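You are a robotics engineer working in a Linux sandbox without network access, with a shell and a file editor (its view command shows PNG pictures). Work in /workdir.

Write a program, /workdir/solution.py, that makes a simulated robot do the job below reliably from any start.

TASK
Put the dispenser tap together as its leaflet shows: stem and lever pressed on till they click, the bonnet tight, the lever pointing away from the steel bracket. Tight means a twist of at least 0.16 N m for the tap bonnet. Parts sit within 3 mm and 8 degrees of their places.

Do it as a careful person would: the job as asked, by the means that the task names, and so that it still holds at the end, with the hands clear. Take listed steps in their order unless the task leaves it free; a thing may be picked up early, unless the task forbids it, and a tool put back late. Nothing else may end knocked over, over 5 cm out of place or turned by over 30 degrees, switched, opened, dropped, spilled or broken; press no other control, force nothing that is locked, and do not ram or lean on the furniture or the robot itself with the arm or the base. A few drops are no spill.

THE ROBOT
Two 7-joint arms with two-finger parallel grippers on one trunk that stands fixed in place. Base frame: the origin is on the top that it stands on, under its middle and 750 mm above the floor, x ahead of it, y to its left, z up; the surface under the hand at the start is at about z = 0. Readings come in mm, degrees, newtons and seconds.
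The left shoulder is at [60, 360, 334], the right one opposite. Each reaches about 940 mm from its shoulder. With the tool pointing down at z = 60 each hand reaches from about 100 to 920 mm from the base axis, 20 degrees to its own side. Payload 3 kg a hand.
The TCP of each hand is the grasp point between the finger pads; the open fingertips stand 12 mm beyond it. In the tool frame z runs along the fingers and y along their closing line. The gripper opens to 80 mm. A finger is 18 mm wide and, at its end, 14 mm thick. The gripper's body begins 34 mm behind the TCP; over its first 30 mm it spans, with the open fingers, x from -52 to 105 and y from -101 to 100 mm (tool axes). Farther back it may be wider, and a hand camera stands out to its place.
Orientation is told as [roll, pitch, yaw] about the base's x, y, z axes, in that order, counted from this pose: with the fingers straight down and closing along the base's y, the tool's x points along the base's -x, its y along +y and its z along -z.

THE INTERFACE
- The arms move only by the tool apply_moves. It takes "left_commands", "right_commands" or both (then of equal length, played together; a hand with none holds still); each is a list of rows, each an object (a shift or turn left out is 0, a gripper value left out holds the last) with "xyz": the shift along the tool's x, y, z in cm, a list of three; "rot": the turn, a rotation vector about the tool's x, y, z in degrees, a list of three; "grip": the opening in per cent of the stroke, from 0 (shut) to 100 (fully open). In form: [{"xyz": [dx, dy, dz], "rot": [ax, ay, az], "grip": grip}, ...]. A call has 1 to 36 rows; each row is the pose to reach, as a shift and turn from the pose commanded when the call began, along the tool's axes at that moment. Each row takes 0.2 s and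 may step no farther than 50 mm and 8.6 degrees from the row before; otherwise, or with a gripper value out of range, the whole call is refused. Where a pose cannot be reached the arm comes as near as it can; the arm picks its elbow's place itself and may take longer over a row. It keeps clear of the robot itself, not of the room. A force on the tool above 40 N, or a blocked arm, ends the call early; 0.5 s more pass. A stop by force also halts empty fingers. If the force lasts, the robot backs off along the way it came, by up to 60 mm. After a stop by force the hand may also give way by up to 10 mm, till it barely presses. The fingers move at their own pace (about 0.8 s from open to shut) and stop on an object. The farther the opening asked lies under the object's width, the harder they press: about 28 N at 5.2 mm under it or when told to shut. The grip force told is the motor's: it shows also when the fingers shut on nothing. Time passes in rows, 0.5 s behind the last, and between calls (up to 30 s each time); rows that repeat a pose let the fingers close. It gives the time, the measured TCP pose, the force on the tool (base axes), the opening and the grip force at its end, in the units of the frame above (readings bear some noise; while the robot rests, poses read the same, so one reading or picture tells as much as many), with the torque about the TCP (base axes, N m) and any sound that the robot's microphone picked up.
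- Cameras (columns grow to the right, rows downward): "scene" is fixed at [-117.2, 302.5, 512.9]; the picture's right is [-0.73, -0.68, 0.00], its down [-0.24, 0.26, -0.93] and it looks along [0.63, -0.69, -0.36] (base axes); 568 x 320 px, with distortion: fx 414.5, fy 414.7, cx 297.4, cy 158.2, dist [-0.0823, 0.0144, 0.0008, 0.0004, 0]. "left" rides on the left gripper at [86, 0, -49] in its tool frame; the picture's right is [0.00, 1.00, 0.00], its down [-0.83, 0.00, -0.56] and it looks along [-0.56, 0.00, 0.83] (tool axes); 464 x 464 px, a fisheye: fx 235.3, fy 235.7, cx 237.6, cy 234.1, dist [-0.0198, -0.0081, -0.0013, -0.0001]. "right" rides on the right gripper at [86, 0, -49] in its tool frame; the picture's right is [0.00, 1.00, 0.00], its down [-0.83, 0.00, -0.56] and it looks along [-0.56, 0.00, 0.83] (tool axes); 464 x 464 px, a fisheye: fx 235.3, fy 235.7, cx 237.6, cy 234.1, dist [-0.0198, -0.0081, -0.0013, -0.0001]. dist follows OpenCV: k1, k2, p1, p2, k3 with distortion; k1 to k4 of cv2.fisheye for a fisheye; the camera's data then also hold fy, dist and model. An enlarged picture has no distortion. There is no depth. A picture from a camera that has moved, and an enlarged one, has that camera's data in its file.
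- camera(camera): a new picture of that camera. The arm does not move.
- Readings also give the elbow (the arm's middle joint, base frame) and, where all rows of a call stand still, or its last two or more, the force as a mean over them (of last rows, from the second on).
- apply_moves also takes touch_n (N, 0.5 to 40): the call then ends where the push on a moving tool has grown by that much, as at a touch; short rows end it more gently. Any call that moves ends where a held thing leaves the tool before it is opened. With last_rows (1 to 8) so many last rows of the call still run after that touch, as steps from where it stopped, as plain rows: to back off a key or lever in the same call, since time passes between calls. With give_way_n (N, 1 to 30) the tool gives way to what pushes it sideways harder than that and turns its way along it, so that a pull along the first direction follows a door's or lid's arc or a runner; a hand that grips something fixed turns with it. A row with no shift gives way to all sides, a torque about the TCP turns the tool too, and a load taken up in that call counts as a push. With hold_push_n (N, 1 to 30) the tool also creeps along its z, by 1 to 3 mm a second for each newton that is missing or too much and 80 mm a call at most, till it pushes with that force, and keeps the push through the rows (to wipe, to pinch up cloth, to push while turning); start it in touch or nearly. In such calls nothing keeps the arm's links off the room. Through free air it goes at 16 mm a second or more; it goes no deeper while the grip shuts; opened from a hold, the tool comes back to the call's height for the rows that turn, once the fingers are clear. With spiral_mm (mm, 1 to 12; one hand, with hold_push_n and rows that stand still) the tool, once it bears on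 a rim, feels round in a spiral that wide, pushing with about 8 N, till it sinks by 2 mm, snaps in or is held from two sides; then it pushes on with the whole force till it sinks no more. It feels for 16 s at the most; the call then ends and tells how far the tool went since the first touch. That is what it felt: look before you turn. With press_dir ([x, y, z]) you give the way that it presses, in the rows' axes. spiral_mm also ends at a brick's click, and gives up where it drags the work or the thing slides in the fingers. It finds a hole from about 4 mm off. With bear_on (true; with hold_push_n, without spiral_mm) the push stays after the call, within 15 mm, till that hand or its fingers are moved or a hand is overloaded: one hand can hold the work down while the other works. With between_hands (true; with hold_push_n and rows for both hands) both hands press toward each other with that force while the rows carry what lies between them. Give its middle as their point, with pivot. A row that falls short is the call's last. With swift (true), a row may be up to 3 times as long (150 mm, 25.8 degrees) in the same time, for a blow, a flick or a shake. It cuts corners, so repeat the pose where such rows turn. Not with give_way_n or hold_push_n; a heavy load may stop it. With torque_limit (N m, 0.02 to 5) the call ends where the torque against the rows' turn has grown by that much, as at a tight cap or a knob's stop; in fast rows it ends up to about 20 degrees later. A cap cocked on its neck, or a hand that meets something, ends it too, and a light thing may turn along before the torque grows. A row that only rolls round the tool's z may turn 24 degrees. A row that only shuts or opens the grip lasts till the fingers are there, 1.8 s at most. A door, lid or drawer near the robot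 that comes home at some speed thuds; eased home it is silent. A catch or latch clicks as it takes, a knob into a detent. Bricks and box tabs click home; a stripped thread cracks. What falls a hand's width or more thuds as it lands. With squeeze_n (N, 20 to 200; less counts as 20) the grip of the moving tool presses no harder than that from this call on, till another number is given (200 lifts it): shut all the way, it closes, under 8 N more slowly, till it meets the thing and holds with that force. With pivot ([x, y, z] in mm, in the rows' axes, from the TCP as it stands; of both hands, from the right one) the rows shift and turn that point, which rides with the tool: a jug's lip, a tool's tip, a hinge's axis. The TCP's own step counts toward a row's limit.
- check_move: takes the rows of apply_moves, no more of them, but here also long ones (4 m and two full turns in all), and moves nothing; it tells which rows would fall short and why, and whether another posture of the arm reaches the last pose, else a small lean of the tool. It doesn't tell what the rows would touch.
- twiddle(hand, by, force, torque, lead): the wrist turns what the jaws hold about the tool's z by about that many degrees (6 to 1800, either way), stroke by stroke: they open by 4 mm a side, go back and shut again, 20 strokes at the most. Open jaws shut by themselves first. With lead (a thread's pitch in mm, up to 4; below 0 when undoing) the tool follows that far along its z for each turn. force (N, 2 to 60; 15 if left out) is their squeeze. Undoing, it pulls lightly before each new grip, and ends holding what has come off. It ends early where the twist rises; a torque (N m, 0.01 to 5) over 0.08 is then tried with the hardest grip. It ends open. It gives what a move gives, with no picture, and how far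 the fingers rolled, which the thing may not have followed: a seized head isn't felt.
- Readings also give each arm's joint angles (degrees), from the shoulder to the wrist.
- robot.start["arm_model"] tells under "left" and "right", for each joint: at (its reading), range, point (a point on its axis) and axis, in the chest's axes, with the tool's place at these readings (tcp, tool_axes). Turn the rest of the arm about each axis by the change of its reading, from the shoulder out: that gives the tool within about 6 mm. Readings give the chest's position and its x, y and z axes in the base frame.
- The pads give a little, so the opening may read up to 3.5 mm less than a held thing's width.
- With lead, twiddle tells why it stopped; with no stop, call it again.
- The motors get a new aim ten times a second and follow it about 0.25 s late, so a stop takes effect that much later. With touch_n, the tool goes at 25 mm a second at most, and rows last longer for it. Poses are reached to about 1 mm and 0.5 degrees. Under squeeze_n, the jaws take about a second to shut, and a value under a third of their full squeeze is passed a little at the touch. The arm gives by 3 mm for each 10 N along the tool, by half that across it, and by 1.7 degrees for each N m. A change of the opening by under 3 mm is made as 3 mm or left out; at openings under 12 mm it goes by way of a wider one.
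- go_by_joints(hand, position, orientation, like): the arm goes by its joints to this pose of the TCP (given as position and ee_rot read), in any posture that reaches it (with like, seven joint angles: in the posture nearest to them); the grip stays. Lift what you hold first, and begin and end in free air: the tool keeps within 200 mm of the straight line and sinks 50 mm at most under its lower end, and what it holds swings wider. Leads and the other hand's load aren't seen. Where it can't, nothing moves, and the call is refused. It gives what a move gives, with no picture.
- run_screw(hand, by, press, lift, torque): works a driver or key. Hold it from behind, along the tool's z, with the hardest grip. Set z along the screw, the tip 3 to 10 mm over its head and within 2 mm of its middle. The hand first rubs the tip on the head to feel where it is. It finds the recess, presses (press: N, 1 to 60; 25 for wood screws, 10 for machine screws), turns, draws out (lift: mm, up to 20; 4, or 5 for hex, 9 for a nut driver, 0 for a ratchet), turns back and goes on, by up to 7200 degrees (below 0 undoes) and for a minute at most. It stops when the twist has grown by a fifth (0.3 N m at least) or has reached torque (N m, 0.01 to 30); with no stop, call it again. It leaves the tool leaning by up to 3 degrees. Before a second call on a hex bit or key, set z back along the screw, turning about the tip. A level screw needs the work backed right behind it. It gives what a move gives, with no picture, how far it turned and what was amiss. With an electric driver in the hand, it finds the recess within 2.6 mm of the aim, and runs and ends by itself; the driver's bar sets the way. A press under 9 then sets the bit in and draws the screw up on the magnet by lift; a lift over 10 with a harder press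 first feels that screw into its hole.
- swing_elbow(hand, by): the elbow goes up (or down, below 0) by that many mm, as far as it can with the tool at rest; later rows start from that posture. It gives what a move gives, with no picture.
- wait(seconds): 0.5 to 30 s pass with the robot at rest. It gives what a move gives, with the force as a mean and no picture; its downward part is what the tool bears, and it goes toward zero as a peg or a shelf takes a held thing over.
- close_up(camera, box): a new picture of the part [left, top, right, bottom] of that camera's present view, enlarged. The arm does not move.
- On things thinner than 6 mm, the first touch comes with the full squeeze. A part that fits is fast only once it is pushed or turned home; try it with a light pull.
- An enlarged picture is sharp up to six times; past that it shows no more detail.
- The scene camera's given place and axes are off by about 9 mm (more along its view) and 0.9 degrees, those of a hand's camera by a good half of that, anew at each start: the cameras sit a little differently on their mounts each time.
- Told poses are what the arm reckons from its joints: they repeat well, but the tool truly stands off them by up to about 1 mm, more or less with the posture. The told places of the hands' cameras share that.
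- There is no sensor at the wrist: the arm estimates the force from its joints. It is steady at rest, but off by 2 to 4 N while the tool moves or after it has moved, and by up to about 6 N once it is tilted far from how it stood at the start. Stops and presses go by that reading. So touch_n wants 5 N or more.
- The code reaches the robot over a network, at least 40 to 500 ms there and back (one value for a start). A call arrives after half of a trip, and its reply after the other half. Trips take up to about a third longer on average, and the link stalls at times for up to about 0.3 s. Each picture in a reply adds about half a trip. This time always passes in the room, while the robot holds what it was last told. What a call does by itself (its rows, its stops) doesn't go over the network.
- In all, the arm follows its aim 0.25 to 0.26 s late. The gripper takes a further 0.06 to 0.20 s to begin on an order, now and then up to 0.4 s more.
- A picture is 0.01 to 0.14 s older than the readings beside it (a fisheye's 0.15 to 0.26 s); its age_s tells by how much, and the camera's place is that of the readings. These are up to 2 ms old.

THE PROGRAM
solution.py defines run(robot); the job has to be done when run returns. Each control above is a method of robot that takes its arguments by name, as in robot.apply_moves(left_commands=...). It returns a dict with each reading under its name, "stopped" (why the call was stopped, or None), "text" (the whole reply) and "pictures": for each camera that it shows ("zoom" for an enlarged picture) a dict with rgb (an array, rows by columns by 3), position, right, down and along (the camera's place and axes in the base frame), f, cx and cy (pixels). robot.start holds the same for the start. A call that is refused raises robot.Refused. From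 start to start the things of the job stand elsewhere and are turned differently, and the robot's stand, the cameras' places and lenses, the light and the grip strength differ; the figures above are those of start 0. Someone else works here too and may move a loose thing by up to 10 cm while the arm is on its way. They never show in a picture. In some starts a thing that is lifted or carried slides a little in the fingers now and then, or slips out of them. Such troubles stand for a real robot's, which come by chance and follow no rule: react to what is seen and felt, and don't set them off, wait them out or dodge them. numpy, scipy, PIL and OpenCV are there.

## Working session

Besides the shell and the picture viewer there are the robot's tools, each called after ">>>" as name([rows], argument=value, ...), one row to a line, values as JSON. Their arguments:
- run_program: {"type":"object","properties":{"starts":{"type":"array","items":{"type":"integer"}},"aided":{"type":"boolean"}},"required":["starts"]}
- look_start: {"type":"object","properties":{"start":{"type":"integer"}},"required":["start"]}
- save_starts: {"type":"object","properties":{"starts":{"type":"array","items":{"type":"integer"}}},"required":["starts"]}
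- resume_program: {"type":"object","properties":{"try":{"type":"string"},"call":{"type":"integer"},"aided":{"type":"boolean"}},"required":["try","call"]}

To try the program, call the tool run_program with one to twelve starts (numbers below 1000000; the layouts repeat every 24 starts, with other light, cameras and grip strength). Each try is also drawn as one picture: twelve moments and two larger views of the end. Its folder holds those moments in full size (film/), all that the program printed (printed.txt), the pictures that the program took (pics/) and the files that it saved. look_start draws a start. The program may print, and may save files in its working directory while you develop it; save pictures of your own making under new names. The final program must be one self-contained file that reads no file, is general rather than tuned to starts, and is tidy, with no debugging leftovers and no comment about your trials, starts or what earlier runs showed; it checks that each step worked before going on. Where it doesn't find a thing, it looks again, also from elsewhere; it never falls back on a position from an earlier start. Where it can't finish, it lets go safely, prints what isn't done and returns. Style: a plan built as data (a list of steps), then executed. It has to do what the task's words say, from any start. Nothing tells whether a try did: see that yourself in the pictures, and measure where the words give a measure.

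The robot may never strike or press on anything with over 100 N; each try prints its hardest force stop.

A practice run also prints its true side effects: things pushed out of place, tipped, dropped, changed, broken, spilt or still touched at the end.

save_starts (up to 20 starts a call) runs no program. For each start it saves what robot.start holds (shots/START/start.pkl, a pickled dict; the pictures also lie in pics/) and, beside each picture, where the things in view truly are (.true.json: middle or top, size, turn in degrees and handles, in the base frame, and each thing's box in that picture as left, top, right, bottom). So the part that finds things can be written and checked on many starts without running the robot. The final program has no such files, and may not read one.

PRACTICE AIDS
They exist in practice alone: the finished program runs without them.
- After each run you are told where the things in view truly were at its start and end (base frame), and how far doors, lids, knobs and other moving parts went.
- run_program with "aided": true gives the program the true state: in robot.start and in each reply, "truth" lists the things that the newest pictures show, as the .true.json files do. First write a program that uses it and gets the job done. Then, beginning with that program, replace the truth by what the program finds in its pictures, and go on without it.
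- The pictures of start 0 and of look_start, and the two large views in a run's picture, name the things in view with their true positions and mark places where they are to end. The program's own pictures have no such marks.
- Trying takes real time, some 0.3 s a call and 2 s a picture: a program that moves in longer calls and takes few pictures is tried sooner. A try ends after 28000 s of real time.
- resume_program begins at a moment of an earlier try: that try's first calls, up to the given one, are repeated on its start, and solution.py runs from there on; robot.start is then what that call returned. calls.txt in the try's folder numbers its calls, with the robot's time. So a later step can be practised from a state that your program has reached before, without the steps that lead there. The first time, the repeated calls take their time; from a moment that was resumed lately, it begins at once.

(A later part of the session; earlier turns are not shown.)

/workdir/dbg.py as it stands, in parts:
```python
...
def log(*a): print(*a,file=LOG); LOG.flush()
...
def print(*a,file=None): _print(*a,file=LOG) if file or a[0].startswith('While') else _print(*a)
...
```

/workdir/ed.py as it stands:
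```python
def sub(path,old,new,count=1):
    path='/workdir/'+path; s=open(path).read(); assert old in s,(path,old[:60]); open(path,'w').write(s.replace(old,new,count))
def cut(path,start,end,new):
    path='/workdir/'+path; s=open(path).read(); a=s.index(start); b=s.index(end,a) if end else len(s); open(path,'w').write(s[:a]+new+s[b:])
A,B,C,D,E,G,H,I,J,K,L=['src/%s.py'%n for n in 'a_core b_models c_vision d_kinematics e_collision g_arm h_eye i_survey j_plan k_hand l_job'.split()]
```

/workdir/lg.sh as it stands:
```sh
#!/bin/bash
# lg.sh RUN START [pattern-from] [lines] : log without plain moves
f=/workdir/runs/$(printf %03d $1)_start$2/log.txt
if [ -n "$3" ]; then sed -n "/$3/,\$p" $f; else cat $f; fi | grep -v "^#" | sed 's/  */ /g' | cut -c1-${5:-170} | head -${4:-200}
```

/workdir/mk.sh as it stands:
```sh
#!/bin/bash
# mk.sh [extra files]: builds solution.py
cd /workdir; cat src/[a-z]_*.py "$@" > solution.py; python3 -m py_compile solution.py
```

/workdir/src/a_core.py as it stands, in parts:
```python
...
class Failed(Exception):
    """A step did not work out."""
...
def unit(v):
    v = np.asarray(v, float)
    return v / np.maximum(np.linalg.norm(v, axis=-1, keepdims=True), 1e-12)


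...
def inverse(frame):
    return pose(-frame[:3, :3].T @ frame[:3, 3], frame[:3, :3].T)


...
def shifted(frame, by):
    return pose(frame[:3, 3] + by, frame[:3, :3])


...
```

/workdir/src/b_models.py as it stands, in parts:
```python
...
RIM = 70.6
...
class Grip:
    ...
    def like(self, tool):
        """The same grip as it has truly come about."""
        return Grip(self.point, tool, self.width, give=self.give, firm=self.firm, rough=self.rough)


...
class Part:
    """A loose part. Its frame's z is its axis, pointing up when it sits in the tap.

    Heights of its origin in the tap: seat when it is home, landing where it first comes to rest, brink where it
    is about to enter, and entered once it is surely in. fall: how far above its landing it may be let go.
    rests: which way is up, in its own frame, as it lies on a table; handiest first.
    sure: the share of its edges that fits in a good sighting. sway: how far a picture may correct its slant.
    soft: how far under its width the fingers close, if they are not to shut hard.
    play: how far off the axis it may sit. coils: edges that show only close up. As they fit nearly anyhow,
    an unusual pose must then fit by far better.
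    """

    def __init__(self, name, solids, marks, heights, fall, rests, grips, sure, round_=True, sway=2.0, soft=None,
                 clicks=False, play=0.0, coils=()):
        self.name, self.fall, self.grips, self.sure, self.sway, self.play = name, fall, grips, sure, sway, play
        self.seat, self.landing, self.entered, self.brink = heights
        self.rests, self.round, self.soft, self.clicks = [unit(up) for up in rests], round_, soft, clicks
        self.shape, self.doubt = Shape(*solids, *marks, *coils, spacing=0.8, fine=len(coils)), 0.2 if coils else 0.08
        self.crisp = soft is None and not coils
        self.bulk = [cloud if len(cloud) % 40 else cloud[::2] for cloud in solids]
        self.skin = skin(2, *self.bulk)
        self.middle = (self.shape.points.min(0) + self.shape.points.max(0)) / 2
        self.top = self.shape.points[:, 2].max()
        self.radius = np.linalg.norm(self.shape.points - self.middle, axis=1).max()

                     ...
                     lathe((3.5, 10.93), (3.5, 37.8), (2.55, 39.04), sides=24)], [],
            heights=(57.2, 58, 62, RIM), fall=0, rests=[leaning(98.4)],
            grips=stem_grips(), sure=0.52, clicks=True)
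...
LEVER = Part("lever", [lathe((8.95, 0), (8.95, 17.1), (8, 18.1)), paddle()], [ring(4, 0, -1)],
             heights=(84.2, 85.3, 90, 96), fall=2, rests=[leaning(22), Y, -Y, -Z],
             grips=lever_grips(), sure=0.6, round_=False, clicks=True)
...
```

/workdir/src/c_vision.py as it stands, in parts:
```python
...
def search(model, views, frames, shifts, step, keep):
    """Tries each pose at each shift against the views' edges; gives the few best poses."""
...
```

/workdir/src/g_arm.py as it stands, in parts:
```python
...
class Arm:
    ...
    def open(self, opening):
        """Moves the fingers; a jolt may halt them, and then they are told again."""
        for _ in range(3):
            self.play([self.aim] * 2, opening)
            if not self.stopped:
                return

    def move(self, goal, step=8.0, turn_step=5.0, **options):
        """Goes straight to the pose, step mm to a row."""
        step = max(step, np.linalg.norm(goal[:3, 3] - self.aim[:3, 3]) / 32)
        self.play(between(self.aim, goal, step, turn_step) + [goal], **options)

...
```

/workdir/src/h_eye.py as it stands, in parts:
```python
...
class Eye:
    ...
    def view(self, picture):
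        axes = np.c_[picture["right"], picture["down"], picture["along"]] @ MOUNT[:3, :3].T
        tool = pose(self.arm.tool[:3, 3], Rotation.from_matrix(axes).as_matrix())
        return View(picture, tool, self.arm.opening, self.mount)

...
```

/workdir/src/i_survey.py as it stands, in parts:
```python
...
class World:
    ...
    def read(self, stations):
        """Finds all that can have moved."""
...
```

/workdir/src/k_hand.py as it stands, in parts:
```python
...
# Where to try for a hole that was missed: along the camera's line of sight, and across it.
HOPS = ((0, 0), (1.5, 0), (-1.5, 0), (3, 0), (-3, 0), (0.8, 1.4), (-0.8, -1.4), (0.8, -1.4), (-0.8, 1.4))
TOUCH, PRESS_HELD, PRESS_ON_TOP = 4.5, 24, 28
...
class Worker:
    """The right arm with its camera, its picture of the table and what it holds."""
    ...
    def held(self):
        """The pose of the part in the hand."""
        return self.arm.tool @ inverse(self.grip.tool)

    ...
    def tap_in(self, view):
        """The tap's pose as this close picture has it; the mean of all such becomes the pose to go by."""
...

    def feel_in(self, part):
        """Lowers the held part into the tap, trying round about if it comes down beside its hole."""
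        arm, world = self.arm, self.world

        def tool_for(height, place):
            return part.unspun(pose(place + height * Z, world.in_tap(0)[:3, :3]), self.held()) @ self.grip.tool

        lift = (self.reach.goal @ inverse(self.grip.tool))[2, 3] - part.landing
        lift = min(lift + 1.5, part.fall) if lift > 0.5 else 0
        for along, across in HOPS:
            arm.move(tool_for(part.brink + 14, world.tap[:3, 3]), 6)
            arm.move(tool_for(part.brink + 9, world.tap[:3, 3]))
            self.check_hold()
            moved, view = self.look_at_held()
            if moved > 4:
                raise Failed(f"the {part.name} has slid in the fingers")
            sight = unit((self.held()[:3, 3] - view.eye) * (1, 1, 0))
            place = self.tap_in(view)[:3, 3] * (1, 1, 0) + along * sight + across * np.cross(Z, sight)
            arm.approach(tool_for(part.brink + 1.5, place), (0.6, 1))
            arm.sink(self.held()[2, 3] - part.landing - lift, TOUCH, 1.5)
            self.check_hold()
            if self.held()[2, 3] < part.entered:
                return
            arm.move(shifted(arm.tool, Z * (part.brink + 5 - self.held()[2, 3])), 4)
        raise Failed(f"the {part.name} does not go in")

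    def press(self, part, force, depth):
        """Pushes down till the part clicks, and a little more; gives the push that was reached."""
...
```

```bash
cd /workdir && ./lg.sh 41 139 "STEP put the lever" 62 175 | grep -v "^ tap"; cat src/g_arm.py
```

```text
STEP put the lever on the stem, pointing away from the bracket call 417 cpu 85
PICK lever cost 22 point [ 0. 0. 10.] w 17.9 pitch -5 lean 27 goal [ 247.2 -612.5 18.6] open 42.1 q [ 29. 33. -42. 155. 124. -7. -33.] 0s
 o29 look lever mid [ 255.9 -604.3 5.9] tilt 21.9 az 51 yaw 50.5 sup 0.79 TRUE [256.0, -604.0, 6.0] tilt 22
 o30 look lever mid [ 255.8 -605.1 5.9] tilt 21.9 az 51 yaw 50.5 sup 0.78 TRUE [256.0, -604.0, 6.0] tilt 22
 o31 held lever mid [ 251.3 -602.6 7. ] tilt 20.5 az 70 yaw 69.5 sup 0.66 point [0. 0.1 5.9] moved [-0.3 0. -0.6] [-0.4 0. 1.3] TRUE [252.0, -599.0, 6.0] tilt 22
 o32 held lever mid [ 275.9 -314.5 123.8] tilt 1.3 az -82 yaw 178.9 sup 0.55 point [-3.2 -0.5 7.4] moved [-3.2 -0.5 1.5] [-1. -0.1 1.1] TRUE [269.0, -315.0, 125.0] tilt 1
 o33 held lever mid [ 272.6 -314.7 124.9] tilt 0.9 az -82 yaw 179.7 sup 0.66 point [-3.2 -0.5 7.4] moved [0. 0. 0.] [-0.7 -0.2 0.2] TRUE [265.0, -316.0, 127.0] tilt 2
FEEL_IN call 443
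 o34 held lever mid [ 272.4 -315.1 114.3] tilt 0.1 az -46 yaw 179.7 sup 0.66 point [-3.2 -0.5 7.4] moved [0. 0. 0.] [-0.3 -0.1 -0. ] TRUE [265.0, -316.0, 116.0] tilt 3
SUNK push 8.6 held at [ 288.2 -314.7 93.7]
 o35 held lever mid [ 272.5 -314.4 113.9] tilt 0.1 az -97 yaw 179.8 sup 0.66 point [-3.1 -0.4 7.4] moved [ 0. 0. -0.] [-0.1 -0.1 -0. ] TRUE [265.0, -315.0, 116.0] tilt 3
SUNK push 9.4 held at [ 290.4 -314.4 93.8]
 o36 held lever mid [ 272.7 -314.7 113.7] tilt 0.2 az -88 yaw 180.0 sup 0.64 point [-3.1 -0.3 7.4] moved [0. 0.1 0. ] [-0.1 -0. -0.1] TRUE [265.0, -316.0, 116.0] tilt 3
SUNK push 9.7 held at [ 287.1 -315. 93.5]
 o37 held lever mid [ 272.3 -314.8 113.9] tilt 0.4 az 137 yaw 179.9 sup 0.65 point [-3.1 -0.3 7.4] moved [ 0. -0. -0.] [0. 0. 0.1] TRUE [265.0, -316.0, 116.0] tilt 3
SUNK push 5.7 held at [ 291.3 -314.4 93.8]
 o38 held lever mid [ 272.4 -314.9 114.2] tilt 0.2 az 66 yaw 179.8 sup 0.64 point [-3.1 -0.4 7.4] moved [ 0. -0.1 -0. ] [ 0.1 -0.1 0.1] TRUE [265.0, -316.0, 116.0] tilt 3
SUNK push 10.4 held at [ 285.8 -314.5 93.7]
 o39 held lever mid [ 272.6 -315.1 114.1] tilt 0.1 az 11 yaw 179.9 sup 0.66 point [-3.1 -0.4 7.4] moved [-0. 0. 0.] [-0.2 0. -0. ] TRUE [265.0, -316.0, 116.0] tilt 3
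SUNK push 10.5 held at [ 289.5 -312.8 93.8]
 o40 held lever mid [ 271.9 -315. 113.8] tilt 0.1 az -89 yaw 179.9 sup 0.65 point [-3.1 -0.3 7.4] moved [ 0. 0. -0.] [-0.1 -0.1 -0. ] TRUE [265.0, -316.0, 116.0] tilt 3
SUNK push 5.3 held at [ 287.8 -316.7 93.9]
 o41 held lever mid [ 272.1 -314.8 112.1] tilt 3.7 az -161 yaw 179.8 sup 0.56 point [-2.9 -0.2 7.9] moved [0.2 0.1 0.5] [-0.3 -3.7 0.4] TRUE [265.0, -316.0, 114.0] tilt 5
SUNK push 10.5 held at [ 289.7 -315.7 93.4]
 o42 held lever mid [ 271.9 -314.7 113.1] tilt 0.4 az -149 yaw 179.6 sup 0.63 point [-2.8 -0.3 7.9] moved [ 0. -0.1 -0. ] [-0.3 -0.3 0.3] TRUE [265.0, -316.0, 115.0] tilt 4
SUNK push 10.8 held at [ 287.7 -313.3 93.3]
While trying to put the lever on the stem, pointing away from the bracket: the lever does not go in
REFUSED go_by_joints it found no way there; nothing moved [ -94.6 5.7 119.8 152.4 155.4 -27.1 -150.2]
REFUSED go_by_joints it found no way there; nothing moved [ -94.6 5.7 119.8 152.4 155.4 -27.1 -150.2]
 o43 held lever mid [ 267.4 -315.7 124.9] tilt 3.6 az 170 yaw 179.5 sup 0.54 point [3.1 0.2 6.9] moved [ 5.9 0.5 -0.9] [ 1.3 -3.4 0.4] TRUE [266.0, -316.0, 125.0] tilt 5
 o44 held lever mid [ 271.6 -314.8 125.7] tilt 1.2 az 134 yaw 179.5 sup 0.72 point [3.9 0.2 6.5] moved [ 0.8 0. -0.5] [ 0.9 -0.5 0.3] TRUE [271.0, -315.0, 126.0] tilt 2
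FEEL_IN call 544
 o45 held lever mid [ 272.3 -315.2 114. ] tilt 0.6 az 63 yaw 179.9 sup 0.80 point [4. 0.2 6.5] moved [ 0.1 -0. -0. ] [0.3 0.4 0.1] TRUE [272.0, -315.0, 114.0] tilt 2
SUNK push -0.8 held at [ 287.9 -315.7 86.7]
PRESS call 557
SUNK push 12.9 held at [ 288. -315.2 84. ]
LET_GO call 566
 o46 INTAP lever [-0.5 -0.3 84.4] tilt 0.3 yaw 179.2 sup 0.81 TRUE [272.0, -315.0, 93.0] tilt 1
STEP press the lever till it clicks call 575 cpu 104
STEP take the hand away call 575 cpu 104
END call 579 cpu 104


# ---------------------------------------------------------------- moving the arm

DOWN = np.diag([-1.0, 1, -1])


def tool_axes(roll, pitch, yaw):
    return Rotation.from_euler("xyz", [roll, pitch, yaw], degrees=True).as_matrix() @ DOWN


class Arm:
    """The right arm: its latest readings, the pose that it was last told and its moves."""

    def __init__(self, robot):
        self.robot, self.clicks = robot, 0
        self.note(robot.start)

    def note(self, reply, aim=None):
        self.tool = pose(reply["right_position"], tool_axes(*reply["right_ee_rot"]))
        self.joints = np.array(reply["right_joint angles"])
        self.force, self.torque = np.array(reply["right_wrist_force"]), np.array(reply["right_torque"])
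        self.opening, self.squeeze = reply["right_opening"], reply["right_grip_force"]
        self.stopped = reply["stopped"]
        self.clicks += any("snap" in line or "click" in line for line in reply["text"].splitlines() if "heard" in line)
        short = "out of reach" in reply["text"]
        self.aim = self.tool if aim is None or self.stopped or short else aim
        if short:
            raise Failed("the arm cannot get there")

    def play(self, tools, opening=None, **options):
        steps = [inverse(self.aim) @ tool for tool in tools]
        grip = {} if opening is None else {"grip": float(np.clip(opening / 0.8, 0, 100))}
        rows = [{"xyz": (s[:3, 3] / 10).tolist(), "rot": turn_of(s[:3, :3]).tolist(), **grip} for s in steps]
        self.note(self.robot.apply_moves(right_commands=rows, **options), tools[-1])

    def open(self, opening):
        """Moves the fingers; a jolt may halt them, and then they are told again."""
        for _ in range(3):
            self.play([self.aim] * 2, opening)
            if not self.stopped:
                return

    def move(self, goal, step=8.0, turn_step=5.0, **options):
        """Goes straight to the pose, step mm to a row."""
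        step = max(step, np.linalg.norm(goal[:3, 3] - self.aim[:3, 3]) / 32)
        self.play(between(self.aim, goal, step, turn_step) + [goal], **options)

    def approach(self, goal, shares=(0.5, 0.8, 1)):
        """Goes gently to the pose in legs, each making up for the lag of the last; False if it meets something."""
        start = self.tool
        for share in shares:
            tool = nudged(start, share * difference(start, goal))
            for _ in range(2):
                self.move(nudged(tool, np.clip(difference(self.tool, self.aim), -1.5, 1.5)), 3, touch_n=7)
                if not self.stopped:
                    break
            else:
                return False
        return True

    def sink(self, depth, limit, step):
        """Goes down in short steps, yielding sideways, till it is that deep, pushes with that force or hears a click.

        Gives the push at the end.
        """
        free, floor, clicks = self.force, self.tool[2, 3] - depth, self.clicks
        for _ in range(int((depth + limit / 3) / step) + 2):
            push, left = self.force - free, self.tool[2, 3] - floor
            if push[2] > limit or left < 0.3 or self.clicks > clicks:
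                break
            aside = 0.1 * unit(push * (1, 1, 0)) * max(np.linalg.norm(push[:2]) - 2.5, 0)
            self.move(shifted(self.aim, aside - Z * min(step, left + 0.3)))
            if self.stopped:
                break
        return self.force[2] - free[2]

    def relax(self):
        self.move(self.tool)

    def take_posture(self, joints, halvings=3):
        """Goes by the joints; where the robot finds no way, in shorter legs, and the shortest of them straight."""
        tool = tool_at(joints)
        orientation = Rotation.from_matrix(tool[:3, :3] @ DOWN).as_euler("xyz", degrees=True)
        try:
            self.note(self.robot.go_by_joints(hand="right", position=tool[:3, 3].tolist(),
                                              orientation=orientation.tolist(), like=joints.tolist()), tool)
        except self.robot.Refused:
            if halvings:
                for leg in ((self.joints + joints) / 2, joints):
                    self.take_posture(leg, halvings - 1)
            else:
                self.move(tool, 12)
        if self.stopped:
            raise Failed("the arm was stopped on its way")
        if abs(link_frames(self.joints) - link_frames(joints))[:, :3, 3].max() > 90:
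            raise Failed("the arm took another posture than it should")
```

```bash
cd /workdir && cat > t31.py <<'EOF'
import glob,re
for f in sorted(glob.glob('runs/0[34]*/log.txt')):
    if int(f[5:8])<34: continue
    L=open(f).read().splitlines(); part=None; last=None; out=[]
    for i,l in enumerate(L):
        m=re.search(r'held (\w+).*mid \[(.*?)\].*TRUE \[(.*?)\]',l)
        if m:
            part=m.group(1); est=[float(x) for x in m.group(2).split()]; tr=[float(x) for x in m.group(3).split(',')]
            last=[round(a-b,1) for a,b in zip(est,tr)]
        if l.startswith('PRESS'): part=None
        m=re.search(r'SUNK push (\S+) held at \[(.*?)\]',l)
        if m and part in('stem','lever'):
            z=float(m.group(2).split()[2])
            if z>(62 if part=='stem' else 90): out.append((part,z,float(m.group(1)),last))
    if out: print(f[5:-8],out[:4])
EOF
python3 t31.py
```

```text
034_start66 [('lever', 90.6, 7.7, [4.0, 0.8, -3.1])]
034_start68 [('lever', 94.7, 10.4, [2.5, -0.5, 0.0])]
039_start114 [('lever', 96.9, 7.0, [-1.6, 0.4, 0.6]), ('lever', 96.9, 8.1, [-1.4, -0.4, 1.5])]
041_start134 [('stem', 63.9, 4.6, [0.0, -2.1, 5.3]), ('stem', 70.8, 6.5, [-0.4, -1.8, 5.0]), ('stem', 63.7, 8.8, [-0.2, -2.4, 5.3]), ('stem', 70.6, 8.4, [-0.2, -2.2, 5.1])]
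041_start139 [('lever', 93.7, 8.6, [7.4, 0.9, -1.7]), ('lever', 93.8, 9.4, [7.5, 0.6, -2.1]), ('lever', 93.5, 9.7, [7.7, 1.3, -2.3]), ('lever', 93.8, 5.7, [7.3, 1.2, -2.1])]
```

```bash
cd /workdir && cat dbg.py | head -120; ls runs/041_start134 | grep state; ls runs/041_start139 | grep state; cat src/l_job.py
```

```text
# ================================================================ development overlay
import pickle, time, traceback
np.set_printoptions(suppress=True,linewidth=200,precision=1)
LOG=open('log.txt','w')
def log(*a): print(*a,file=LOG); LOG.flush()
NCALL=[0]; CROPS=[]; WK=[]
_print=print
def print(*a,file=None): _print(*a,file=LOG) if file or a[0].startswith('While') else _print(*a)
def overlay(view,pairs,label,extra=None):
    im=view.rgb.astype(np.float32); im=(255*np.clip(im/np.percentile(im,99.5),0,1)**0.7).astype(np.uint8)
    for (model,frame),col in zip(pairs,((0,255,0),(255,0,255),(255,255,0))):
        for u in view.project(carry(frame,model.seen(view,frame)[0])):
            cv2.circle(im,(int(round(u[0]*16)),int(round(u[1]*16))),10,col,-1,cv2.LINE_AA,4)
    n=len(CROPS); CROPS.append(n)
    cv2.putText(im,'%d %s'%(n,label),(4,18),0,0.6,(0,0,0),4); cv2.putText(im,'%d %s'%(n,label),(4,18),0,0.6,(255,255,0),1)
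    cv2.imwrite('o%03d.jpg'%n,im[...,::-1])
    w=WK[0].world
    pickle.dump(dict(pic={k:v for k,v in view.picture.items()},tool=view.tool,op=view.opening,camera=view.camera,frames=[f for m,f in pairs],label=label,extra=extra,
        tap=w.tap,board=w.board,fixed=[(s.shape.clouds,s.margin) for s in w.fixed],seated={p.name:h for p,h in w.seated.items()},places={p.name:f for p,f in w.places.items()},truth=dict(WK[0].robot.truth)),open('o%03d.pkl'%n,'wb'))
    return n
class Spy:
    def __init__(s,r): s.r=r; s.start=r.start if 'right' in r.start.get('pictures',{}) else {**r.wait(seconds=0.5),'pictures':r.camera(camera='right')['pictures']}; s.Refused=r.Refused; s.truth={}
    def __getattr__(s,name):
        f=getattr(s.r,name)
        def g(**k):
            try: r=f(**k)
            except s.Refused as e: log('REFUSED',name,str(e)[:300],k.get('like') and np.array(k['like'])); raise
            NCALL[0]+=1
            for t in r.get('truth',[]) or []: s.truth[t['name']]=t
            if name not in('camera','close_up','check_move'):
                o=' '.join('%s=%s'%(a[:3],b) for a,b in k.items() if a not in('right_commands','left_commands','hand','position','orientation','like'))
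                x=[l for l in r['text'].split('\n') if l and not l.strip().startswith(('left','right_','chest','clock','truth','right joints allow','stopped','stops so far'))]
                q=np.array(r['right_joint angles']); dev=' dev %.0f'%abs(q-k['like']).max() if k.get('like') else ''
                log('#%d t%.0f'%(NCALL[0],r['clock']),name[:2],len(k.get('right_commands',[])) or '',o,np.array(r['right_position']),str(q.round().astype(int).tolist()).replace(' ','') if name[0]=='g' or r['stopped'] else '','F',np.array(r['right_wrist_force']),r['right_torque'][2],'op',r['right_opening'],round(r['right_grip_force']),dev,('STOP '+r['stopped'].replace('(right hand)','')[:70]) if r['stopped'] else '',' / '.join(x)[:300])
            return r
        return g
def pz(part,f): return '%s mid %s tilt %.1f az %.0f yaw %.1f'%(part.name,carry(f,part.middle),angle(f[:3,2],Z),yaw_of(f[:3,2]),yaw_of(f[:3,0]))
_TN={'seal cup':'seal cup','stem':'valve stem','spring':'tap spring','bonnet':'tap bonnet','lever':'blue tap lever'}
def tru(part):
    t=WK[0].robot.truth.get(_TN[part.name]); return 'TRUE %s tilt %s'%(t['centre'],t.get('tilt')) if t else ''
_fh=fit_held
def fit_held(part,view,guess,grip,lifted):
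    f,s=_fh(part,view,guess,grip,lifted); n=overlay(view,[(part.shape,f)],'held %.2f'%s,(part.name,guess,grip.point,grip.tool,grip.width,lifted))
    a,b=inverse(view.tool)@guess,inverse(view.tool)@f
    log('  o%d held'%n,pz(part,f),'sup %.2f'%s,'point',carry(b,grip.point),'moved',carry(b,grip.point)-carry(a,grip.point),difference(a,b)[3:],tru(part)); return f,s
_ol=locate_closely
def locate_closely(part,view,frame,levels):
    f,s=_ol(part,view,frame,levels)
    log('  o%d look'%overlay(view,[(part.shape,f)],'look %.2f'%s,(part.name,frame)),pz(part,f),'sup %.2f'%s,tru(part))
    return f,s
_fi=fit_in_tap
def fit_in_tap(part,views,tap):
    f=_fi(part,views,tap)
    log('  o%d INTAP'%overlay(views[-1],[] if f is None else [(part.shape,f)],'in',(part.name,)),part.name,*(['None'] if f is None else [(f-tap)[:3,3]+Z*tap[2,3],'tilt %.1f yaw %.1f'%(angle(f[:3,2],Z),yaw_of(f[:3,0])),'sup %.2f'%fit(part.shape,views,f,springs(*[.01]*6),[0.5])[1]]),tru(part)); return f
_ti=Worker.tap_in
def _tap_in(self,view):
    t=self.world.tap; f=_ti(self,view); log('  tap',f[:3,3],'by',difference(t,f)[:3],'sight',unit(self.world.tap[:3,3]+70*Z-view.eye)); return f
Worker.tap_in=_tap_in
_rd=World.read
def _read(self,st):
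    _rd(self,st); log('SURVEY tap',self.tap[:3,3],'board',None if self.board is None else self.board[:3,3],*['\n    '+pz(p,f)+' '+tru(p) for p,f in self.places.items()])
World.read=_read
def pitch_of(g): return round(float(np.degrees(np.arctan2(g.tool[2,0],-g.tool[2,2]))))
_bp=Planner.best_pick
def _best(self,frame):
    t=time.time(); r=_bp(self,frame)
    if r[1] is None: log('PICK NONE',pz(self.part,frame))
    else:
        same,grip,reach=r[1]
        log('PICK',self.part.name,'cost %.0f'%r[0],'point',grip.point,'w',grip.width,'rough'*grip.rough,'pitch',pitch_of(grip),'lean %.0f'%angle(reach.goal[:3,2],-Z),'goal',reach.goal[:3,3],'open %.1f'%reach.opening,'q',reach.joints.round(),'%.0fs'%(time.time()-t))
    return r
Planner.best_pick=_best
def _wrap(name,after=None):
    f=getattr(Worker,name)
    def g(self,*a):
        r=f(self,*a); after(self,r); return r
    def h(self,*a):
        log(name.upper(),'call',NCALL[0]); return f(self,*a)
    setattr(Worker,name,g if after else h)
for _n in ('lay_down','feel_in','press','let_go'): _wrap(_n)
_wrap('twist',lambda w,r: log('TWIST %.2f'%r))
_sk=Arm.sink
def _sink(self,*a):
    r=_sk(self,*a); w=WK[0]; log('SUNK push %.1f'%r,'' if w.part is None else 'held at %s'%w.held()[:3,3]); return r
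Arm.sink=_sink
def _save(w):
    W=w.world
    pickle.dump(dict(mount=w.eye.mount,tap=W.tap,board=W.board,fixed=[(s.shape.clouds,s.margin) for s in W.fixed],places={p.name:f for p,f in W.places.items()},seated={p.name:h for p,h in W.seated.items()},clicked=[p.name for p in w.clicked]),open('state%d.pkl'%NCALL[0],'wb'))
def _load(w,path):
    d=pickle.load(open(path,'rb')); W=w.world; N={p.name:p for p in PARTS}
    w.eye.mount,W.tap,W.board=d['mount'],d['tap'],d['board']; W.fixed=[Solid(c,margin=m) for c,m in d['fixed']]
    W.places={N[k]:f for k,f in d['places'].items()}; W.seated={N[k]:h for k,h in d['seated'].items()}; w.clicked={N[k] for k in d['clicked']}
_co=carry_out
RESUME=None
def carry_out(worker,aim,action,*things):
    if not WK:
        WK.append(worker)
        if RESUME: _load(worker,RESUME[0])
    if RESUME and aim in [s[0] for s in PLAN[:RESUME[1]]]: return True
    log('STEP',aim,'call',NCALL[0],'cpu %.0f'%time.process_time()); _save(worker)
    def act(w,*t):
        try: return action(w,*t)
        except (Failed,w.robot.Refused): raise
        except Exception: log('CRASH',traceback.format_exc()); raise
    return _co(worker,aim,act,*things)
_run=run
def run(robot):
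    try: _run(Spy(robot)); log('END call',NCALL[0],'cpu %.0f'%time.process_time())
    except Exception: log('CRASH',traceback.format_exc()); raise
state0.pkl
state1039.pkl
state109.pkl
state3.pkl
state34.pkl
state693.pkl
state744.pkl
state800.pkl
state988.pkl
state0.pkl
state167.pkl
state220.pkl
state275.pkl
state3.pkl
state34.pkl
state417.pkl
state575.pkl
state74.pkl


# ---------------------------------------------------------------- the job

PLAN = (
    ("move the left hand out of the way", Worker.park_left_hand),
    ("find the tap and its parts", Worker.first_survey),
    ("put the seal cup into the body", Worker.put_in, CUP),
    ("put the stem into the seal cup", Worker.put_in, STEM),
    ("press the stem till it clicks", Worker.press_home, STEM),
    ("put the spring over the stem", Worker.put_in, SPRING),
    ("put the bonnet on the body", Worker.put_in, BONNET),
    ("screw the bonnet tight", Worker.screw_down, BONNET),
    ("put the lever on the stem, pointing away from the bracket", Worker.put_in, LEVER),
    ("press the lever till it clicks", Worker.press_home, LEVER),
)
LAST_STEP = ("take the hand away", Worker.withdraw)
ATTEMPTS = 10


def carry_out(worker, aim, action, *things):
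    """Tries a step till it works or the attempts are spent; tells which. No trouble ends the program."""
    for _ in range(ATTEMPTS):
        try:
            action(worker, *things)
            return True
        except Exception as trouble:
            print(f"While trying to {aim}: {trouble}")
    return False


def run(robot):
    worker = Worker(robot)
    left = list(itertools.dropwhile(lambda step: carry_out(worker, *step), PLAN))
    if not carry_out(worker, *LAST_STEP):
        left.append(LAST_STEP)
    print("Not done: " + "; ".join(step[0] for step in left) if left else "The tap is assembled.")
```

```bash
cd /workdir && cp -r src src_v5 && python3 - <<'EOF'
from ed import *
sub(K,'''HOPS = ((0, 0), (1.5, 0), (-1.5, 0),''','''HOPS = ((0, 0), (1.5, 0), (-1.5, 0),''')
sub(K,'''    def feel_in(self, part):
        """Lowers the held part into the tap, trying round about if it comes down beside its hole."""
        arm, world = self.arm, self.world
''','''    def correct_by_touch(self, part, sight):
        """The height at which a part came down beside its hole tells its distance from the camera better than a picture.

        Tells whether its place in the fingers had to be corrected.
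        """
        off = 0 if part.shelf is None else self.held()[2, 3] - part.shelf
        if abs(off) < 1.8:
            return False
        way = Z + 40 * sight * sight[2]
        self.grip = self.grip.like(inverse(shifted(self.held(), -off * way / way[2])) @ self.arm.tool)
        return True

    def feel_in(self, part):
        """Lowers the held part into the tap, trying round about if it comes down beside its hole.

        If that fails, its grip counts as a rough one.
        """
        arm, world, hops = self.arm, self.world, list(HOPS)
''')
sub(K,'''        for along, across in HOPS:
            arm.move(tool_for(part.brink + 14''','''        for _ in HOPS:
            along, across = hops.pop(0)
            arm.move(tool_for(part.brink + 14''')
sub(K,'''            sight = unit((self.held()[:3, 3] - view.eye) * (1, 1, 0))
            place = self.tap_in(view)[:3, 3] * (1, 1, 0) + along * sight + across * np.cross(Z, sight)
''','''            sight = unit(self.held()[:3, 3] - view.eye)
            ahead = unit(sight * (1, 1, 0))
            place = self.tap_in(view)[:3, 3] * (1, 1, 0) + along * ahead + across * np.cross(Z, ahead)
''')
sub(K,'''                return
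            arm.move(shifted(arm.tool, Z * (part.brink + 5 - self.held()[2, 3])), 4)
        raise Failed(f"the {part.name} does not go in")
''','''                return
            if self.correct_by_touch(part, sight):
                hops = list(HOPS)
            arm.move(shifted(arm.tool, Z * (part.brink + 5 - self.held()[2, 3])), 4)
        self.grip.firm, self.grip.rough = False, True
        raise Failed(f"the {part.name} does not go in")
''')
sub(B,'''    is about to enter, and entered once it is surely in. fall: how far above its landing it may be let go.
''','''    is about to enter, entered once it is surely in, and shelf where it stops if it misses a narrow hole.
    fall: how far above its landing it may be let go.
''')
sub(B,'''                 clicks=False, play=0.0, coils=()):''','''                 clicks=False, play=0.0, coils=(), shelf=None):''')
sub(B,'''        self.seat, self.landing, self.entered, self.brink = heights
''','''        self.seat, self.landing, self.entered, self.brink, self.shelf = *heights, shelf
''')
sub(B,'''heights=(57.2, 58, 62, RIM), fall=0,''','''heights=(57.2, 58, 62, RIM), shelf=66, fall=0,''')
sub(B,'''heights=(84.2, 85.3, 90, 96), fall=2,''','''heights=(84.2, 85.3, 90, 96), shelf=96, fall=2,''')
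EOF
awk 'length>120{print FILENAME": "FNR}' src/*.py; cp dbg.py dbg_r.py; sed -i "s#^RESUME=None#RESUME=('/workdir/runs/041_start134/state109.pkl',3)#" dbg_r.py; ./mk.sh dbg_r.py; grep -n "def fitting" -A22 src/j_plan.py; grep -n "def setting_down" -A40 src/j_plan.py; head -5 runs/041_start134/calls.txt; sed -n '108,112p' runs/041_start134/calls.txt | cut -c1-150
```

```text
src/k_hand.py: 290
241:    def fitting(self, grip):
242-        """The reach that puts the part, held in that grip, into the tap."""
243-        part = self.part
244-        tools = [tool for tool in spins(part, self.world.in_tap(part.landing))[::2] @ grip.tool
245-                 if angle(tool[:3, 2], -Z) < 100 and abs(tool[2, 1]) < 0.7]
246-        if not grip.firm or not tools:
247-            return NOTHING
248-        low_camera = max(45 - carry(tools[0], MOUNT[:3, 3])[2] + tools[0][2, 3], 0) / 10
249-        return dearer(self.at_tap(tools, part.brink + 20 - part.landing, grip.width, max(part.fall, 0.1)), low_camera)
250-
251-    def from_above(self, height, width, aside=0):
252-        """The reach that has the lowest edge of the fingertips at that height, aside of the tap's axis."""
253-        down = pose(self.world.in_tap(height)[:3, 3], DOWN)
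254-        tools = [spun(down, yaw) @ pose(axes=turn(pitch * Y)) @ pose((6.5 * np.sign(pitch), aside, -12))
255-                 for yaw in range(0, 360, 30) for pitch in (0, -14, 14)]
256-        return self.at_tap(tools, 20, width, 0.1)
257-
258-    def turning(self, height, width, stroke):
259-        """The reach that has the fingers round the tap's axis, the wrist wound back to roll by the stroke."""
260-        def leaned(joints, yaw):
261-            reach = Reach(tool_at(joints), Z, HOVER, None, width, 10 * heading(yaw))
262-            path = follow(joints, [reach.above(height) for height in np.linspace(0, HOVER, 4)[1:]])
263-            reach.joints = path[-1]
292:    def setting_down(self, grip):
293-        """Lays the part down for a new grip: in a pose of rest or, to roll it over, with the hand pitched far."""
294-        if grip.rough:
295-            return NOTHING
296-        rests = [(cost + slant, same, onward) for cost, frame, onward in self.rests if grip.firm
297-                 for same, slant in zip(*holds(spins(self.part, frame)[::2], grip))]
298-        best = self.laying(grip, rests, 3)
299-        from_below = grip.tool[2, 2] > 0.5
300-        pitches = (-32, 45) if not grip.firm or from_below and best[0] > ROUGH + 10 else ()
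301-        return min([best] + [self.putting_back(grip, -leaning(pitch)) for pitch in pitches], key=first)
302-
303-    def putting_back(self, grip, up):
304-        """Lays the part down with that direction of the tool upward, however it then topples."""
305-        axes = swing(grip.tool[:3, :3] @ up, Z)
306-        rank, fall = nearest_rest(self.part, pose(axes=axes))
307-        frames = [(cost + np.linalg.norm(turn_of(fall)) / 2, self.part.lying(turn(yaw * Z) @ axes, place))
308-                  for cost, place in self.places for yaw in range(0, 360, 20)]
309-        rests = [(cost, frame, self.going_on(settled(self.part, frame), rank)) for cost, frame in frames]
310-        return self.laying(grip, rests, 10)
311-
312-    def pick(self, frame, onward, limit=np.inf):
313-        """The part's pose, the grip and the reach for picking it up; onward plans the grip's use."""
314-        frames, options, known = spins(self.part, frame), [], {}
315-        for grip in (grip for grip in self.part.grips if grip.firm or onward != self.fitting):
316-            for (same, slant), twist in itertools.product(zip(*holds(frames, grip)), grip.twists):
317-                cost = grip.cost + slant + abs(twist) / 6
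318-                if cost < limit:
319-                    tool = pivoted(same @ grip.tool, carry(same, grip.point), about(2, np.radians(twist)))
320-                    options.append((cost, shifted(tool, grip.give * Z), grip.width + 5, (same, grip, tool)))
321-
322-        def price(option):
323-            same, grip, tool = option
324-            enough = grip not in known and sum(ROUGH < cost < np.inf for cost in known.values()) >= 30
325-            cost, reach = NOTHING if enough or known.get(grip) == np.inf else self.on_table(same, grip, tool, grip.give)
326-            if cost < np.inf:
327-                known[grip] = onward(grip)[0]
328-            return cost + known.get(grip, 0), (same, grip, reach)
329-
330-        return cheapest(roomy(self.solids, options), price, 4 if onward == self.fitting else FAIR + REGRIP)
331-
332-    def grab(self, frame):
1 1.1 s wait
2 3.4 s apply_moves
3 5.5 s go_by_joints
4 7.2 s apply_moves
5 7.4 s close_up
108 171.0 s apply_moves
109 171.2 s close_up
110 175.2 s apply_moves
111 177.0 s go_by_joints
112 179.1 s go_by_joints
```

```bash
cd /workdir && python3 - <<'EOF'
from ed import *
sub(K,'''        """The height at which a part came down beside its hole tells its distance from the camera better than a picture.

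        Tells whether its place in the fingers had to be corrected.
''','''        """Where a part has come down beside its hole, its height tells how far along the camera's sight it truly is.

        Gives whether its place in the fingers had to be corrected.
''')
EOF
awk 'length>120{print FILENAME": "FNR}' src/*.py; ./mk.sh dbg_r.py
```

```text
(no output)
```

>>> resume_program(try="041_start134", call=109, aided=true)

```text
start 134: the program ran to its end; ended at 662 s after 341 calls; force stops 0; side effects: none; picture: runs/042_start134/film.png
truly, at the start (base frame, mm): seal cup middle [372.0, -508.0, 10.0], turned -160.0 degrees; tap spring middle [263.0, -251.0, 6.0], turned 86.0 degrees; valve stem middle [252.0, -431.0, 6.0], turned -59.0 degrees; tap bonnet middle [242.0, -340.0, 10.0], turned 165.0 degrees; blue tap lever middle [448.0, -470.0, 6.0], turned 165.0 degrees; mill spindle middle [403.0, 5.0, 68.0], turned -90.0 degrees; tap parts board middle [371.0, -384.0, 13.0], turned -84.0 degrees; spring collar middle [403.0, 59.0, 18.0], turned -90.0 degrees; dispenser tap leaflet middle [610.0, -320.0, 133.0], turned -90.0 degrees; domed nut middle [346.0, 2.0, 23.0], turned -90.0 degrees; mill spring middle [403.0, 113.0, 20.0], turned -90.0 degrees; thumb nut middle [346.0, 56.0, 21.0], turned -90.0 degrees; thumb nut middle [346.0, 109.0, 21.0], turned -90.0 degrees; mill parts board middle [348.0, 85.0, 11.0], turned -90.0 degrees; grind ring middle [406.0, 167.0, 21.0], turned -90.0 degrees; crank knob middle [290.0, 30.0, 29.0], turned -90.0 degrees
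truly, at the end (base frame, mm): seal cup middle [339.0, -215.0, 56.0], turned -39.0 degrees; tap bonnet middle [338.0, -215.0, 73.0], turned 138.0 degrees; blue tap lever middle [323.0, -215.0, 93.0], turned -90.0 degrees; tap parts board middle [360.0, -382.0, 13.0], turned -90.0 degrees; hand mill leaflet middle [642.0, 330.0, 133.0], turned -90.0 degrees; dispenser tap leaflet middle [610.0, -320.0, 133.0], turned -90.0 degrees; mill spindle middle [403.0, 5.0, 68.0], turned -90.0 degrees; domed nut middle [346.0, 2.0, 23.0], turned -90.0 degrees; crank knob middle [290.0, 30.0, 29.0], turned -90.0 degrees; mill case middle [333.0, 300.0, 69.0], turned -90.0 degrees; grind ring middle [406.0, 167.0, 21.0], turned -90.0 degrees; mill spring middle [403.0, 113.0, 20.0], turned -90.0 degrees; thumb nut middle [346.0, 56.0, 21.0], turned -90.0 degrees; cone burr middle [342.0, 165.0, 23.0], turned -90.0 degrees; spring collar middle [403.0, 59.0, 18.0], turned -90.0 degrees; thumb nut middle [346.0, 109.0, 21.0], turned -90.0 degrees
The tap is assembled.
```

```bash
cd /workdir && ./lg.sh 42 134 "STEP put the stem" 28 170 | grep -v "^ tap"; sed -i "s#^RESUME=(.*#RESUME=('/workdir/runs/041_start139/state417.pkl',8)#" dbg_r.py; ./mk.sh dbg_r.py
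```

```text
STEP put the stem into the seal cup call 0 cpu 1
PICK stem cost 11 point [ 0. 0. 27.] w 7 pitch 90 lean 8 goal [ 261.5 -431.7 14.2] open 39.5 q [-22. 17. 17. 155. 150. -19. -2.] 2s
 o0 look stem mid [ 252.6 -431.5 6.1] tilt 98.4 az -5 yaw -4.5 sup 0.84 TRUE [252.0, -431.0, 6.0] tilt 98
 o1 look stem mid [ 252.4 -431.7 6.1] tilt 98.4 az -5 yaw -4.6 sup 0.90 TRUE [252.0, -431.0, 6.0] tilt 98
 o2 held stem mid [ 248.9 -437.5 6. ] tilt 98.5 az 26 yaw 28.2 sup 0.73 point [-4.5 0.1 10. ] moved [-4.6 0.1 0.8] [ 0. -0. -0.3] TRUE [249.0, -437.0, 6.0] tilt 98
 o3 held stem mid [ 338.7 -214.7 110.8] tilt 0.1 az -156 yaw -75.0 sup 0.90 point [-4.5 0.1 10. ] moved [ 0. -0. 0.] [-0. -0.2 0. ] TRUE [339.0, -215.0, 111.0] tilt 1
FEEL_IN call 23
 o4 held stem mid [ 338.5 -214.8 99.3] tilt 0.0 az 10 yaw -75.0 sup 0.87 point [-4.5 0.1 10. ] moved [ 0. -0. 0.] [-0. -0. 0.1] TRUE [339.0, -216.0, 100.0] tilt 1
SUNK push 1.6 held at [ 338.2 -214.5 57.8]
PRESS call 38
SUNK push 15.5 held at [ 338.3 -214. 56.1]
LET_GO call 46
 o5 INTAP stem [-0.1 0.2 56.2] tilt 0.3 yaw -180.0 sup 0.84 TRUE [338.0, -214.0, 77.0] tilt 0
STEP press the stem till it clicks call 53 cpu 5
STEP put the spring over the stem call 53 cpu 5
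PICK spring cost 6 point [0. 0. 7.5] w 13.6 pitch 10 lean 10 goal [ 262.1 -252. 14.4] open 23.6 q [-95. -12. 144. 162. 149. -3. 89.] 4s
 o6 look spring mid [ 262.9 -251.2 5.7] tilt 0.0 az -5 yaw 176.0 sup 0.85 TRUE [263.0, -251.0, 6.0] tilt 0
 o7 look spring mid [ 263.1 -251. 5.7] tilt 0.1 az -17 yaw 172.5 sup 0.82 TRUE [263.0, -251.0, 6.0] tilt 0
 o8 held spring mid [ 262.9 -250.5 6. ] tilt 0.1 az 2 yaw 172.5 sup 0.77 point [0.3 0. 6.9] moved [-0.2 0. -0.2] [-0. -0. -0.] TRUE [263.0, -251.0, 6.0] tilt 0
 o9 held spring mid [ 338.3 -214.5 121.8] tilt 3.2 az 58 yaw -120.2 sup 0.72 point [0.2 0. 7.1] moved [-0. 0. 0.2] [-0. -3. -0.] TRUE [338.0, -215.0, 122.0] tilt 0
FEEL_IN call 70
 o10 held spring mid [ 338.3 -215. 111.6] tilt 0.2 az 160 yaw -120.1 sup 0.62 point [0.2 0.1 6.4] moved [-0. 0. -0.8] [-0. 0. -0.] TRUE [338.0, -215.0, 111.0] tilt 3
SUNK push 0.5 held at [ 338.6 -214.1 73.3]
LET_GO call 92
```

>>> resume_program(try="041_start139", call=417, aided=true)

```text
start 139: the program ran to its end; ended at 738 s after 51 calls; force stops 0; side effects: none; picture: runs/043_start139/film.png
truly, at the start (base frame, mm): seal cup middle [223.0, -265.0, 10.0], turned 140.0 degrees; tap spring middle [361.0, -506.0, 20.0], turned -78.0 degrees; valve stem middle [217.0, -522.0, 6.0], turned -17.0 degrees; tap bonnet middle [420.0, -424.0, 10.0], turned -34.0 degrees; blue tap lever middle [256.0, -604.0, 6.0], turned 140.0 degrees; mill spindle middle [353.0, -95.0, 68.0], turned -90.0 degrees; tap parts board middle [310.0, -490.0, 13.0], turned -88.0 degrees; dispenser tap leaflet middle [567.0, -390.0, 133.0], turned -91.0 degrees; spring collar middle [353.0, -41.0, 18.0], turned -90.0 degrees; mill spring middle [353.0, 13.0, 20.0], turned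 -90.0 degrees; grind ring middle [356.0, 67.0, 21.0], turned -90.0 degrees; thumb nut middle [296.0, -44.0, 21.0], turned -90.0 degrees; thumb nut middle [296.0, 9.0, 21.0], turned -90.0 degrees; domed nut middle [296.0, -98.0, 23.0], turned -90.0 degrees; hand mill leaflet middle [592.0, 230.0, 133.0], turned -90.0 degrees; mill parts board middle [298.0, -15.0, 11.0], turned -90.0 degrees
truly, at the end (base frame, mm): seal cup middle [289.0, -315.0, 56.0], turned 176.0 degrees; tap spring middle [288.0, -313.0, 74.0], turned 68.0 degrees; tap bonnet middle [288.0, -315.0, 73.0], turned -139.0 degrees; blue tap lever middle [273.0, -315.0, 93.0], turned -90.0 degrees; mill spindle middle [353.0, -95.0, 68.0], turned -90.0 degrees; domed nut middle [296.0, -98.0, 23.0], turned -90.0 degrees; hand mill leaflet middle [592.0, 230.0, 133.0], turned -90.0 degrees; crank knob middle [240.0, -70.0, 29.0], turned -90.0 degrees; dispenser tap leaflet middle [567.0, -390.0, 133.0], turned -91.0 degrees; thumb nut middle [296.0, -44.0, 21.0], turned -90.0 degrees; spring collar middle [353.0, -41.0, 18.0], turned -90.0 degrees; mill parts board middle [298.0, -15.0, 11.0], turned -90.0 degrees; thumb nut middle [296.0, 9.0, 21.0], turned -90.0 degrees; mill spring middle [353.0, 13.0, 20.0], turned -90.0 degrees; tap parts board middle [310.0, -485.0, 13.0], turned -90.0 degrees; mill crank middle [238.0, 31.0, 25.0], turned -90.0 degrees
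The tap is assembled.
```

```bash
cd /workdir && cp dbg.py dbg_r.py && sed -i "s#^RESUME=None#RESUME=('/workdir/runs/041_start134/state109.pkl',3)#" dbg_r.py && cat >> dbg_r.py <<'EOF'
INJ={'stem':-5.5,'lever':7}
_fe=Worker.feel_in
def _feel(self,part):
    if part.name in INJ:
        by=INJ.pop(part.name); part.crisp=False
        eye=(self.arm.tool@self.eye.mount)[:3,3]; s=unit(self.held()[:3,3]-eye)
        self.grip=self.grip.like(inverse(shifted(self.held(),by*s))@self.arm.tool); log('INJECT',by*s)
        global fit_held
        keep=fit_held
        def fh(part,view,guess,grip,lifted):
            f,s=keep(part,view,guess,grip,lifted)
            if not DONE.get(part.name): return guess,0.9
            return f,s
        fit_held=fh
        try: return _fe(self,part)
        finally: fit_held=keep
    return _fe(self,part)
DONE={}
Worker.feel_in=_feel
_ct=Worker.correct_by_touch
def _cbt(self,part,sight):
    a=self.held()[:3,3]; r=_ct(self,part,sight); log('TOUCHCORR',r,self.held()[:3,3]-a); DONE[part.name]=DONE.get(part.name) or (r and self.held()[2,3]>part.shelf-0.6 and a[2]>65); return r
Worker.correct_by_touch=_cbt
EOF
./mk.sh dbg_r.py
```

```text
(no output)
```

>>> resume_program(try="041_start134", call=109, aided=true)

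```text
start 134: the program ran to its end; ended at 691 s after 366 calls; force stops 1, the hardest at 40 N; side effects: none; picture: runs/044_start134/film.png
truly, at the start (base frame, mm): seal cup middle [372.0, -508.0, 10.0], turned -160.0 degrees; tap spring middle [263.0, -251.0, 6.0], turned 86.0 degrees; valve stem middle [252.0, -431.0, 6.0], turned -59.0 degrees; tap bonnet middle [242.0, -340.0, 10.0], turned 165.0 degrees; blue tap lever middle [448.0, -470.0, 6.0], turned 165.0 degrees; mill spindle middle [403.0, 5.0, 68.0], turned -90.0 degrees; tap parts board middle [371.0, -384.0, 13.0], turned -84.0 degrees; spring collar middle [403.0, 59.0, 18.0], turned -90.0 degrees; dispenser tap leaflet middle [610.0, -320.0, 133.0], turned -90.0 degrees; domed nut middle [346.0, 2.0, 23.0], turned -90.0 degrees; mill spring middle [403.0, 113.0, 20.0], turned -90.0 degrees; thumb nut middle [346.0, 56.0, 21.0], turned -90.0 degrees; thumb nut middle [346.0, 109.0, 21.0], turned -90.0 degrees; mill parts board middle [348.0, 85.0, 11.0], turned -90.0 degrees; grind ring middle [406.0, 167.0, 21.0], turned -90.0 degrees; crank knob middle [290.0, 30.0, 29.0], turned -90.0 degrees
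truly, at the end (base frame, mm): seal cup middle [339.0, -215.0, 56.0], turned -40.0 degrees; tap spring middle [340.0, -213.0, 74.0], turned 155.0 degrees; tap bonnet middle [338.0, -215.0, 73.0], turned 157.0 degrees; blue tap lever middle [323.0, -214.0, 93.0], turned -90.0 degrees; tap parts board middle [359.0, -382.0, 13.0], turned -90.0 degrees; hand mill leaflet middle [642.0, 330.0, 133.0], turned -90.0 degrees; dispenser tap leaflet middle [610.0, -320.0, 133.0], turned -90.0 degrees; mill spindle middle [403.0, 5.0, 68.0], turned -90.0 degrees; domed nut middle [346.0, 2.0, 23.0], turned -90.0 degrees; crank knob middle [290.0, 30.0, 29.0], turned -90.0 degrees; mill case middle [333.0, 300.0, 69.0], turned -90.0 degrees; grind ring middle [406.0, 167.0, 21.0], turned -90.0 degrees; mill spring middle [403.0, 113.0, 20.0], turned -90.0 degrees; thumb nut middle [346.0, 56.0, 21.0], turned -90.0 degrees; cone burr middle [342.0, 165.0, 23.0], turned -90.0 degrees; spring collar middle [403.0, 59.0, 18.0], turned -90.0 degrees
The tap is assembled.
```

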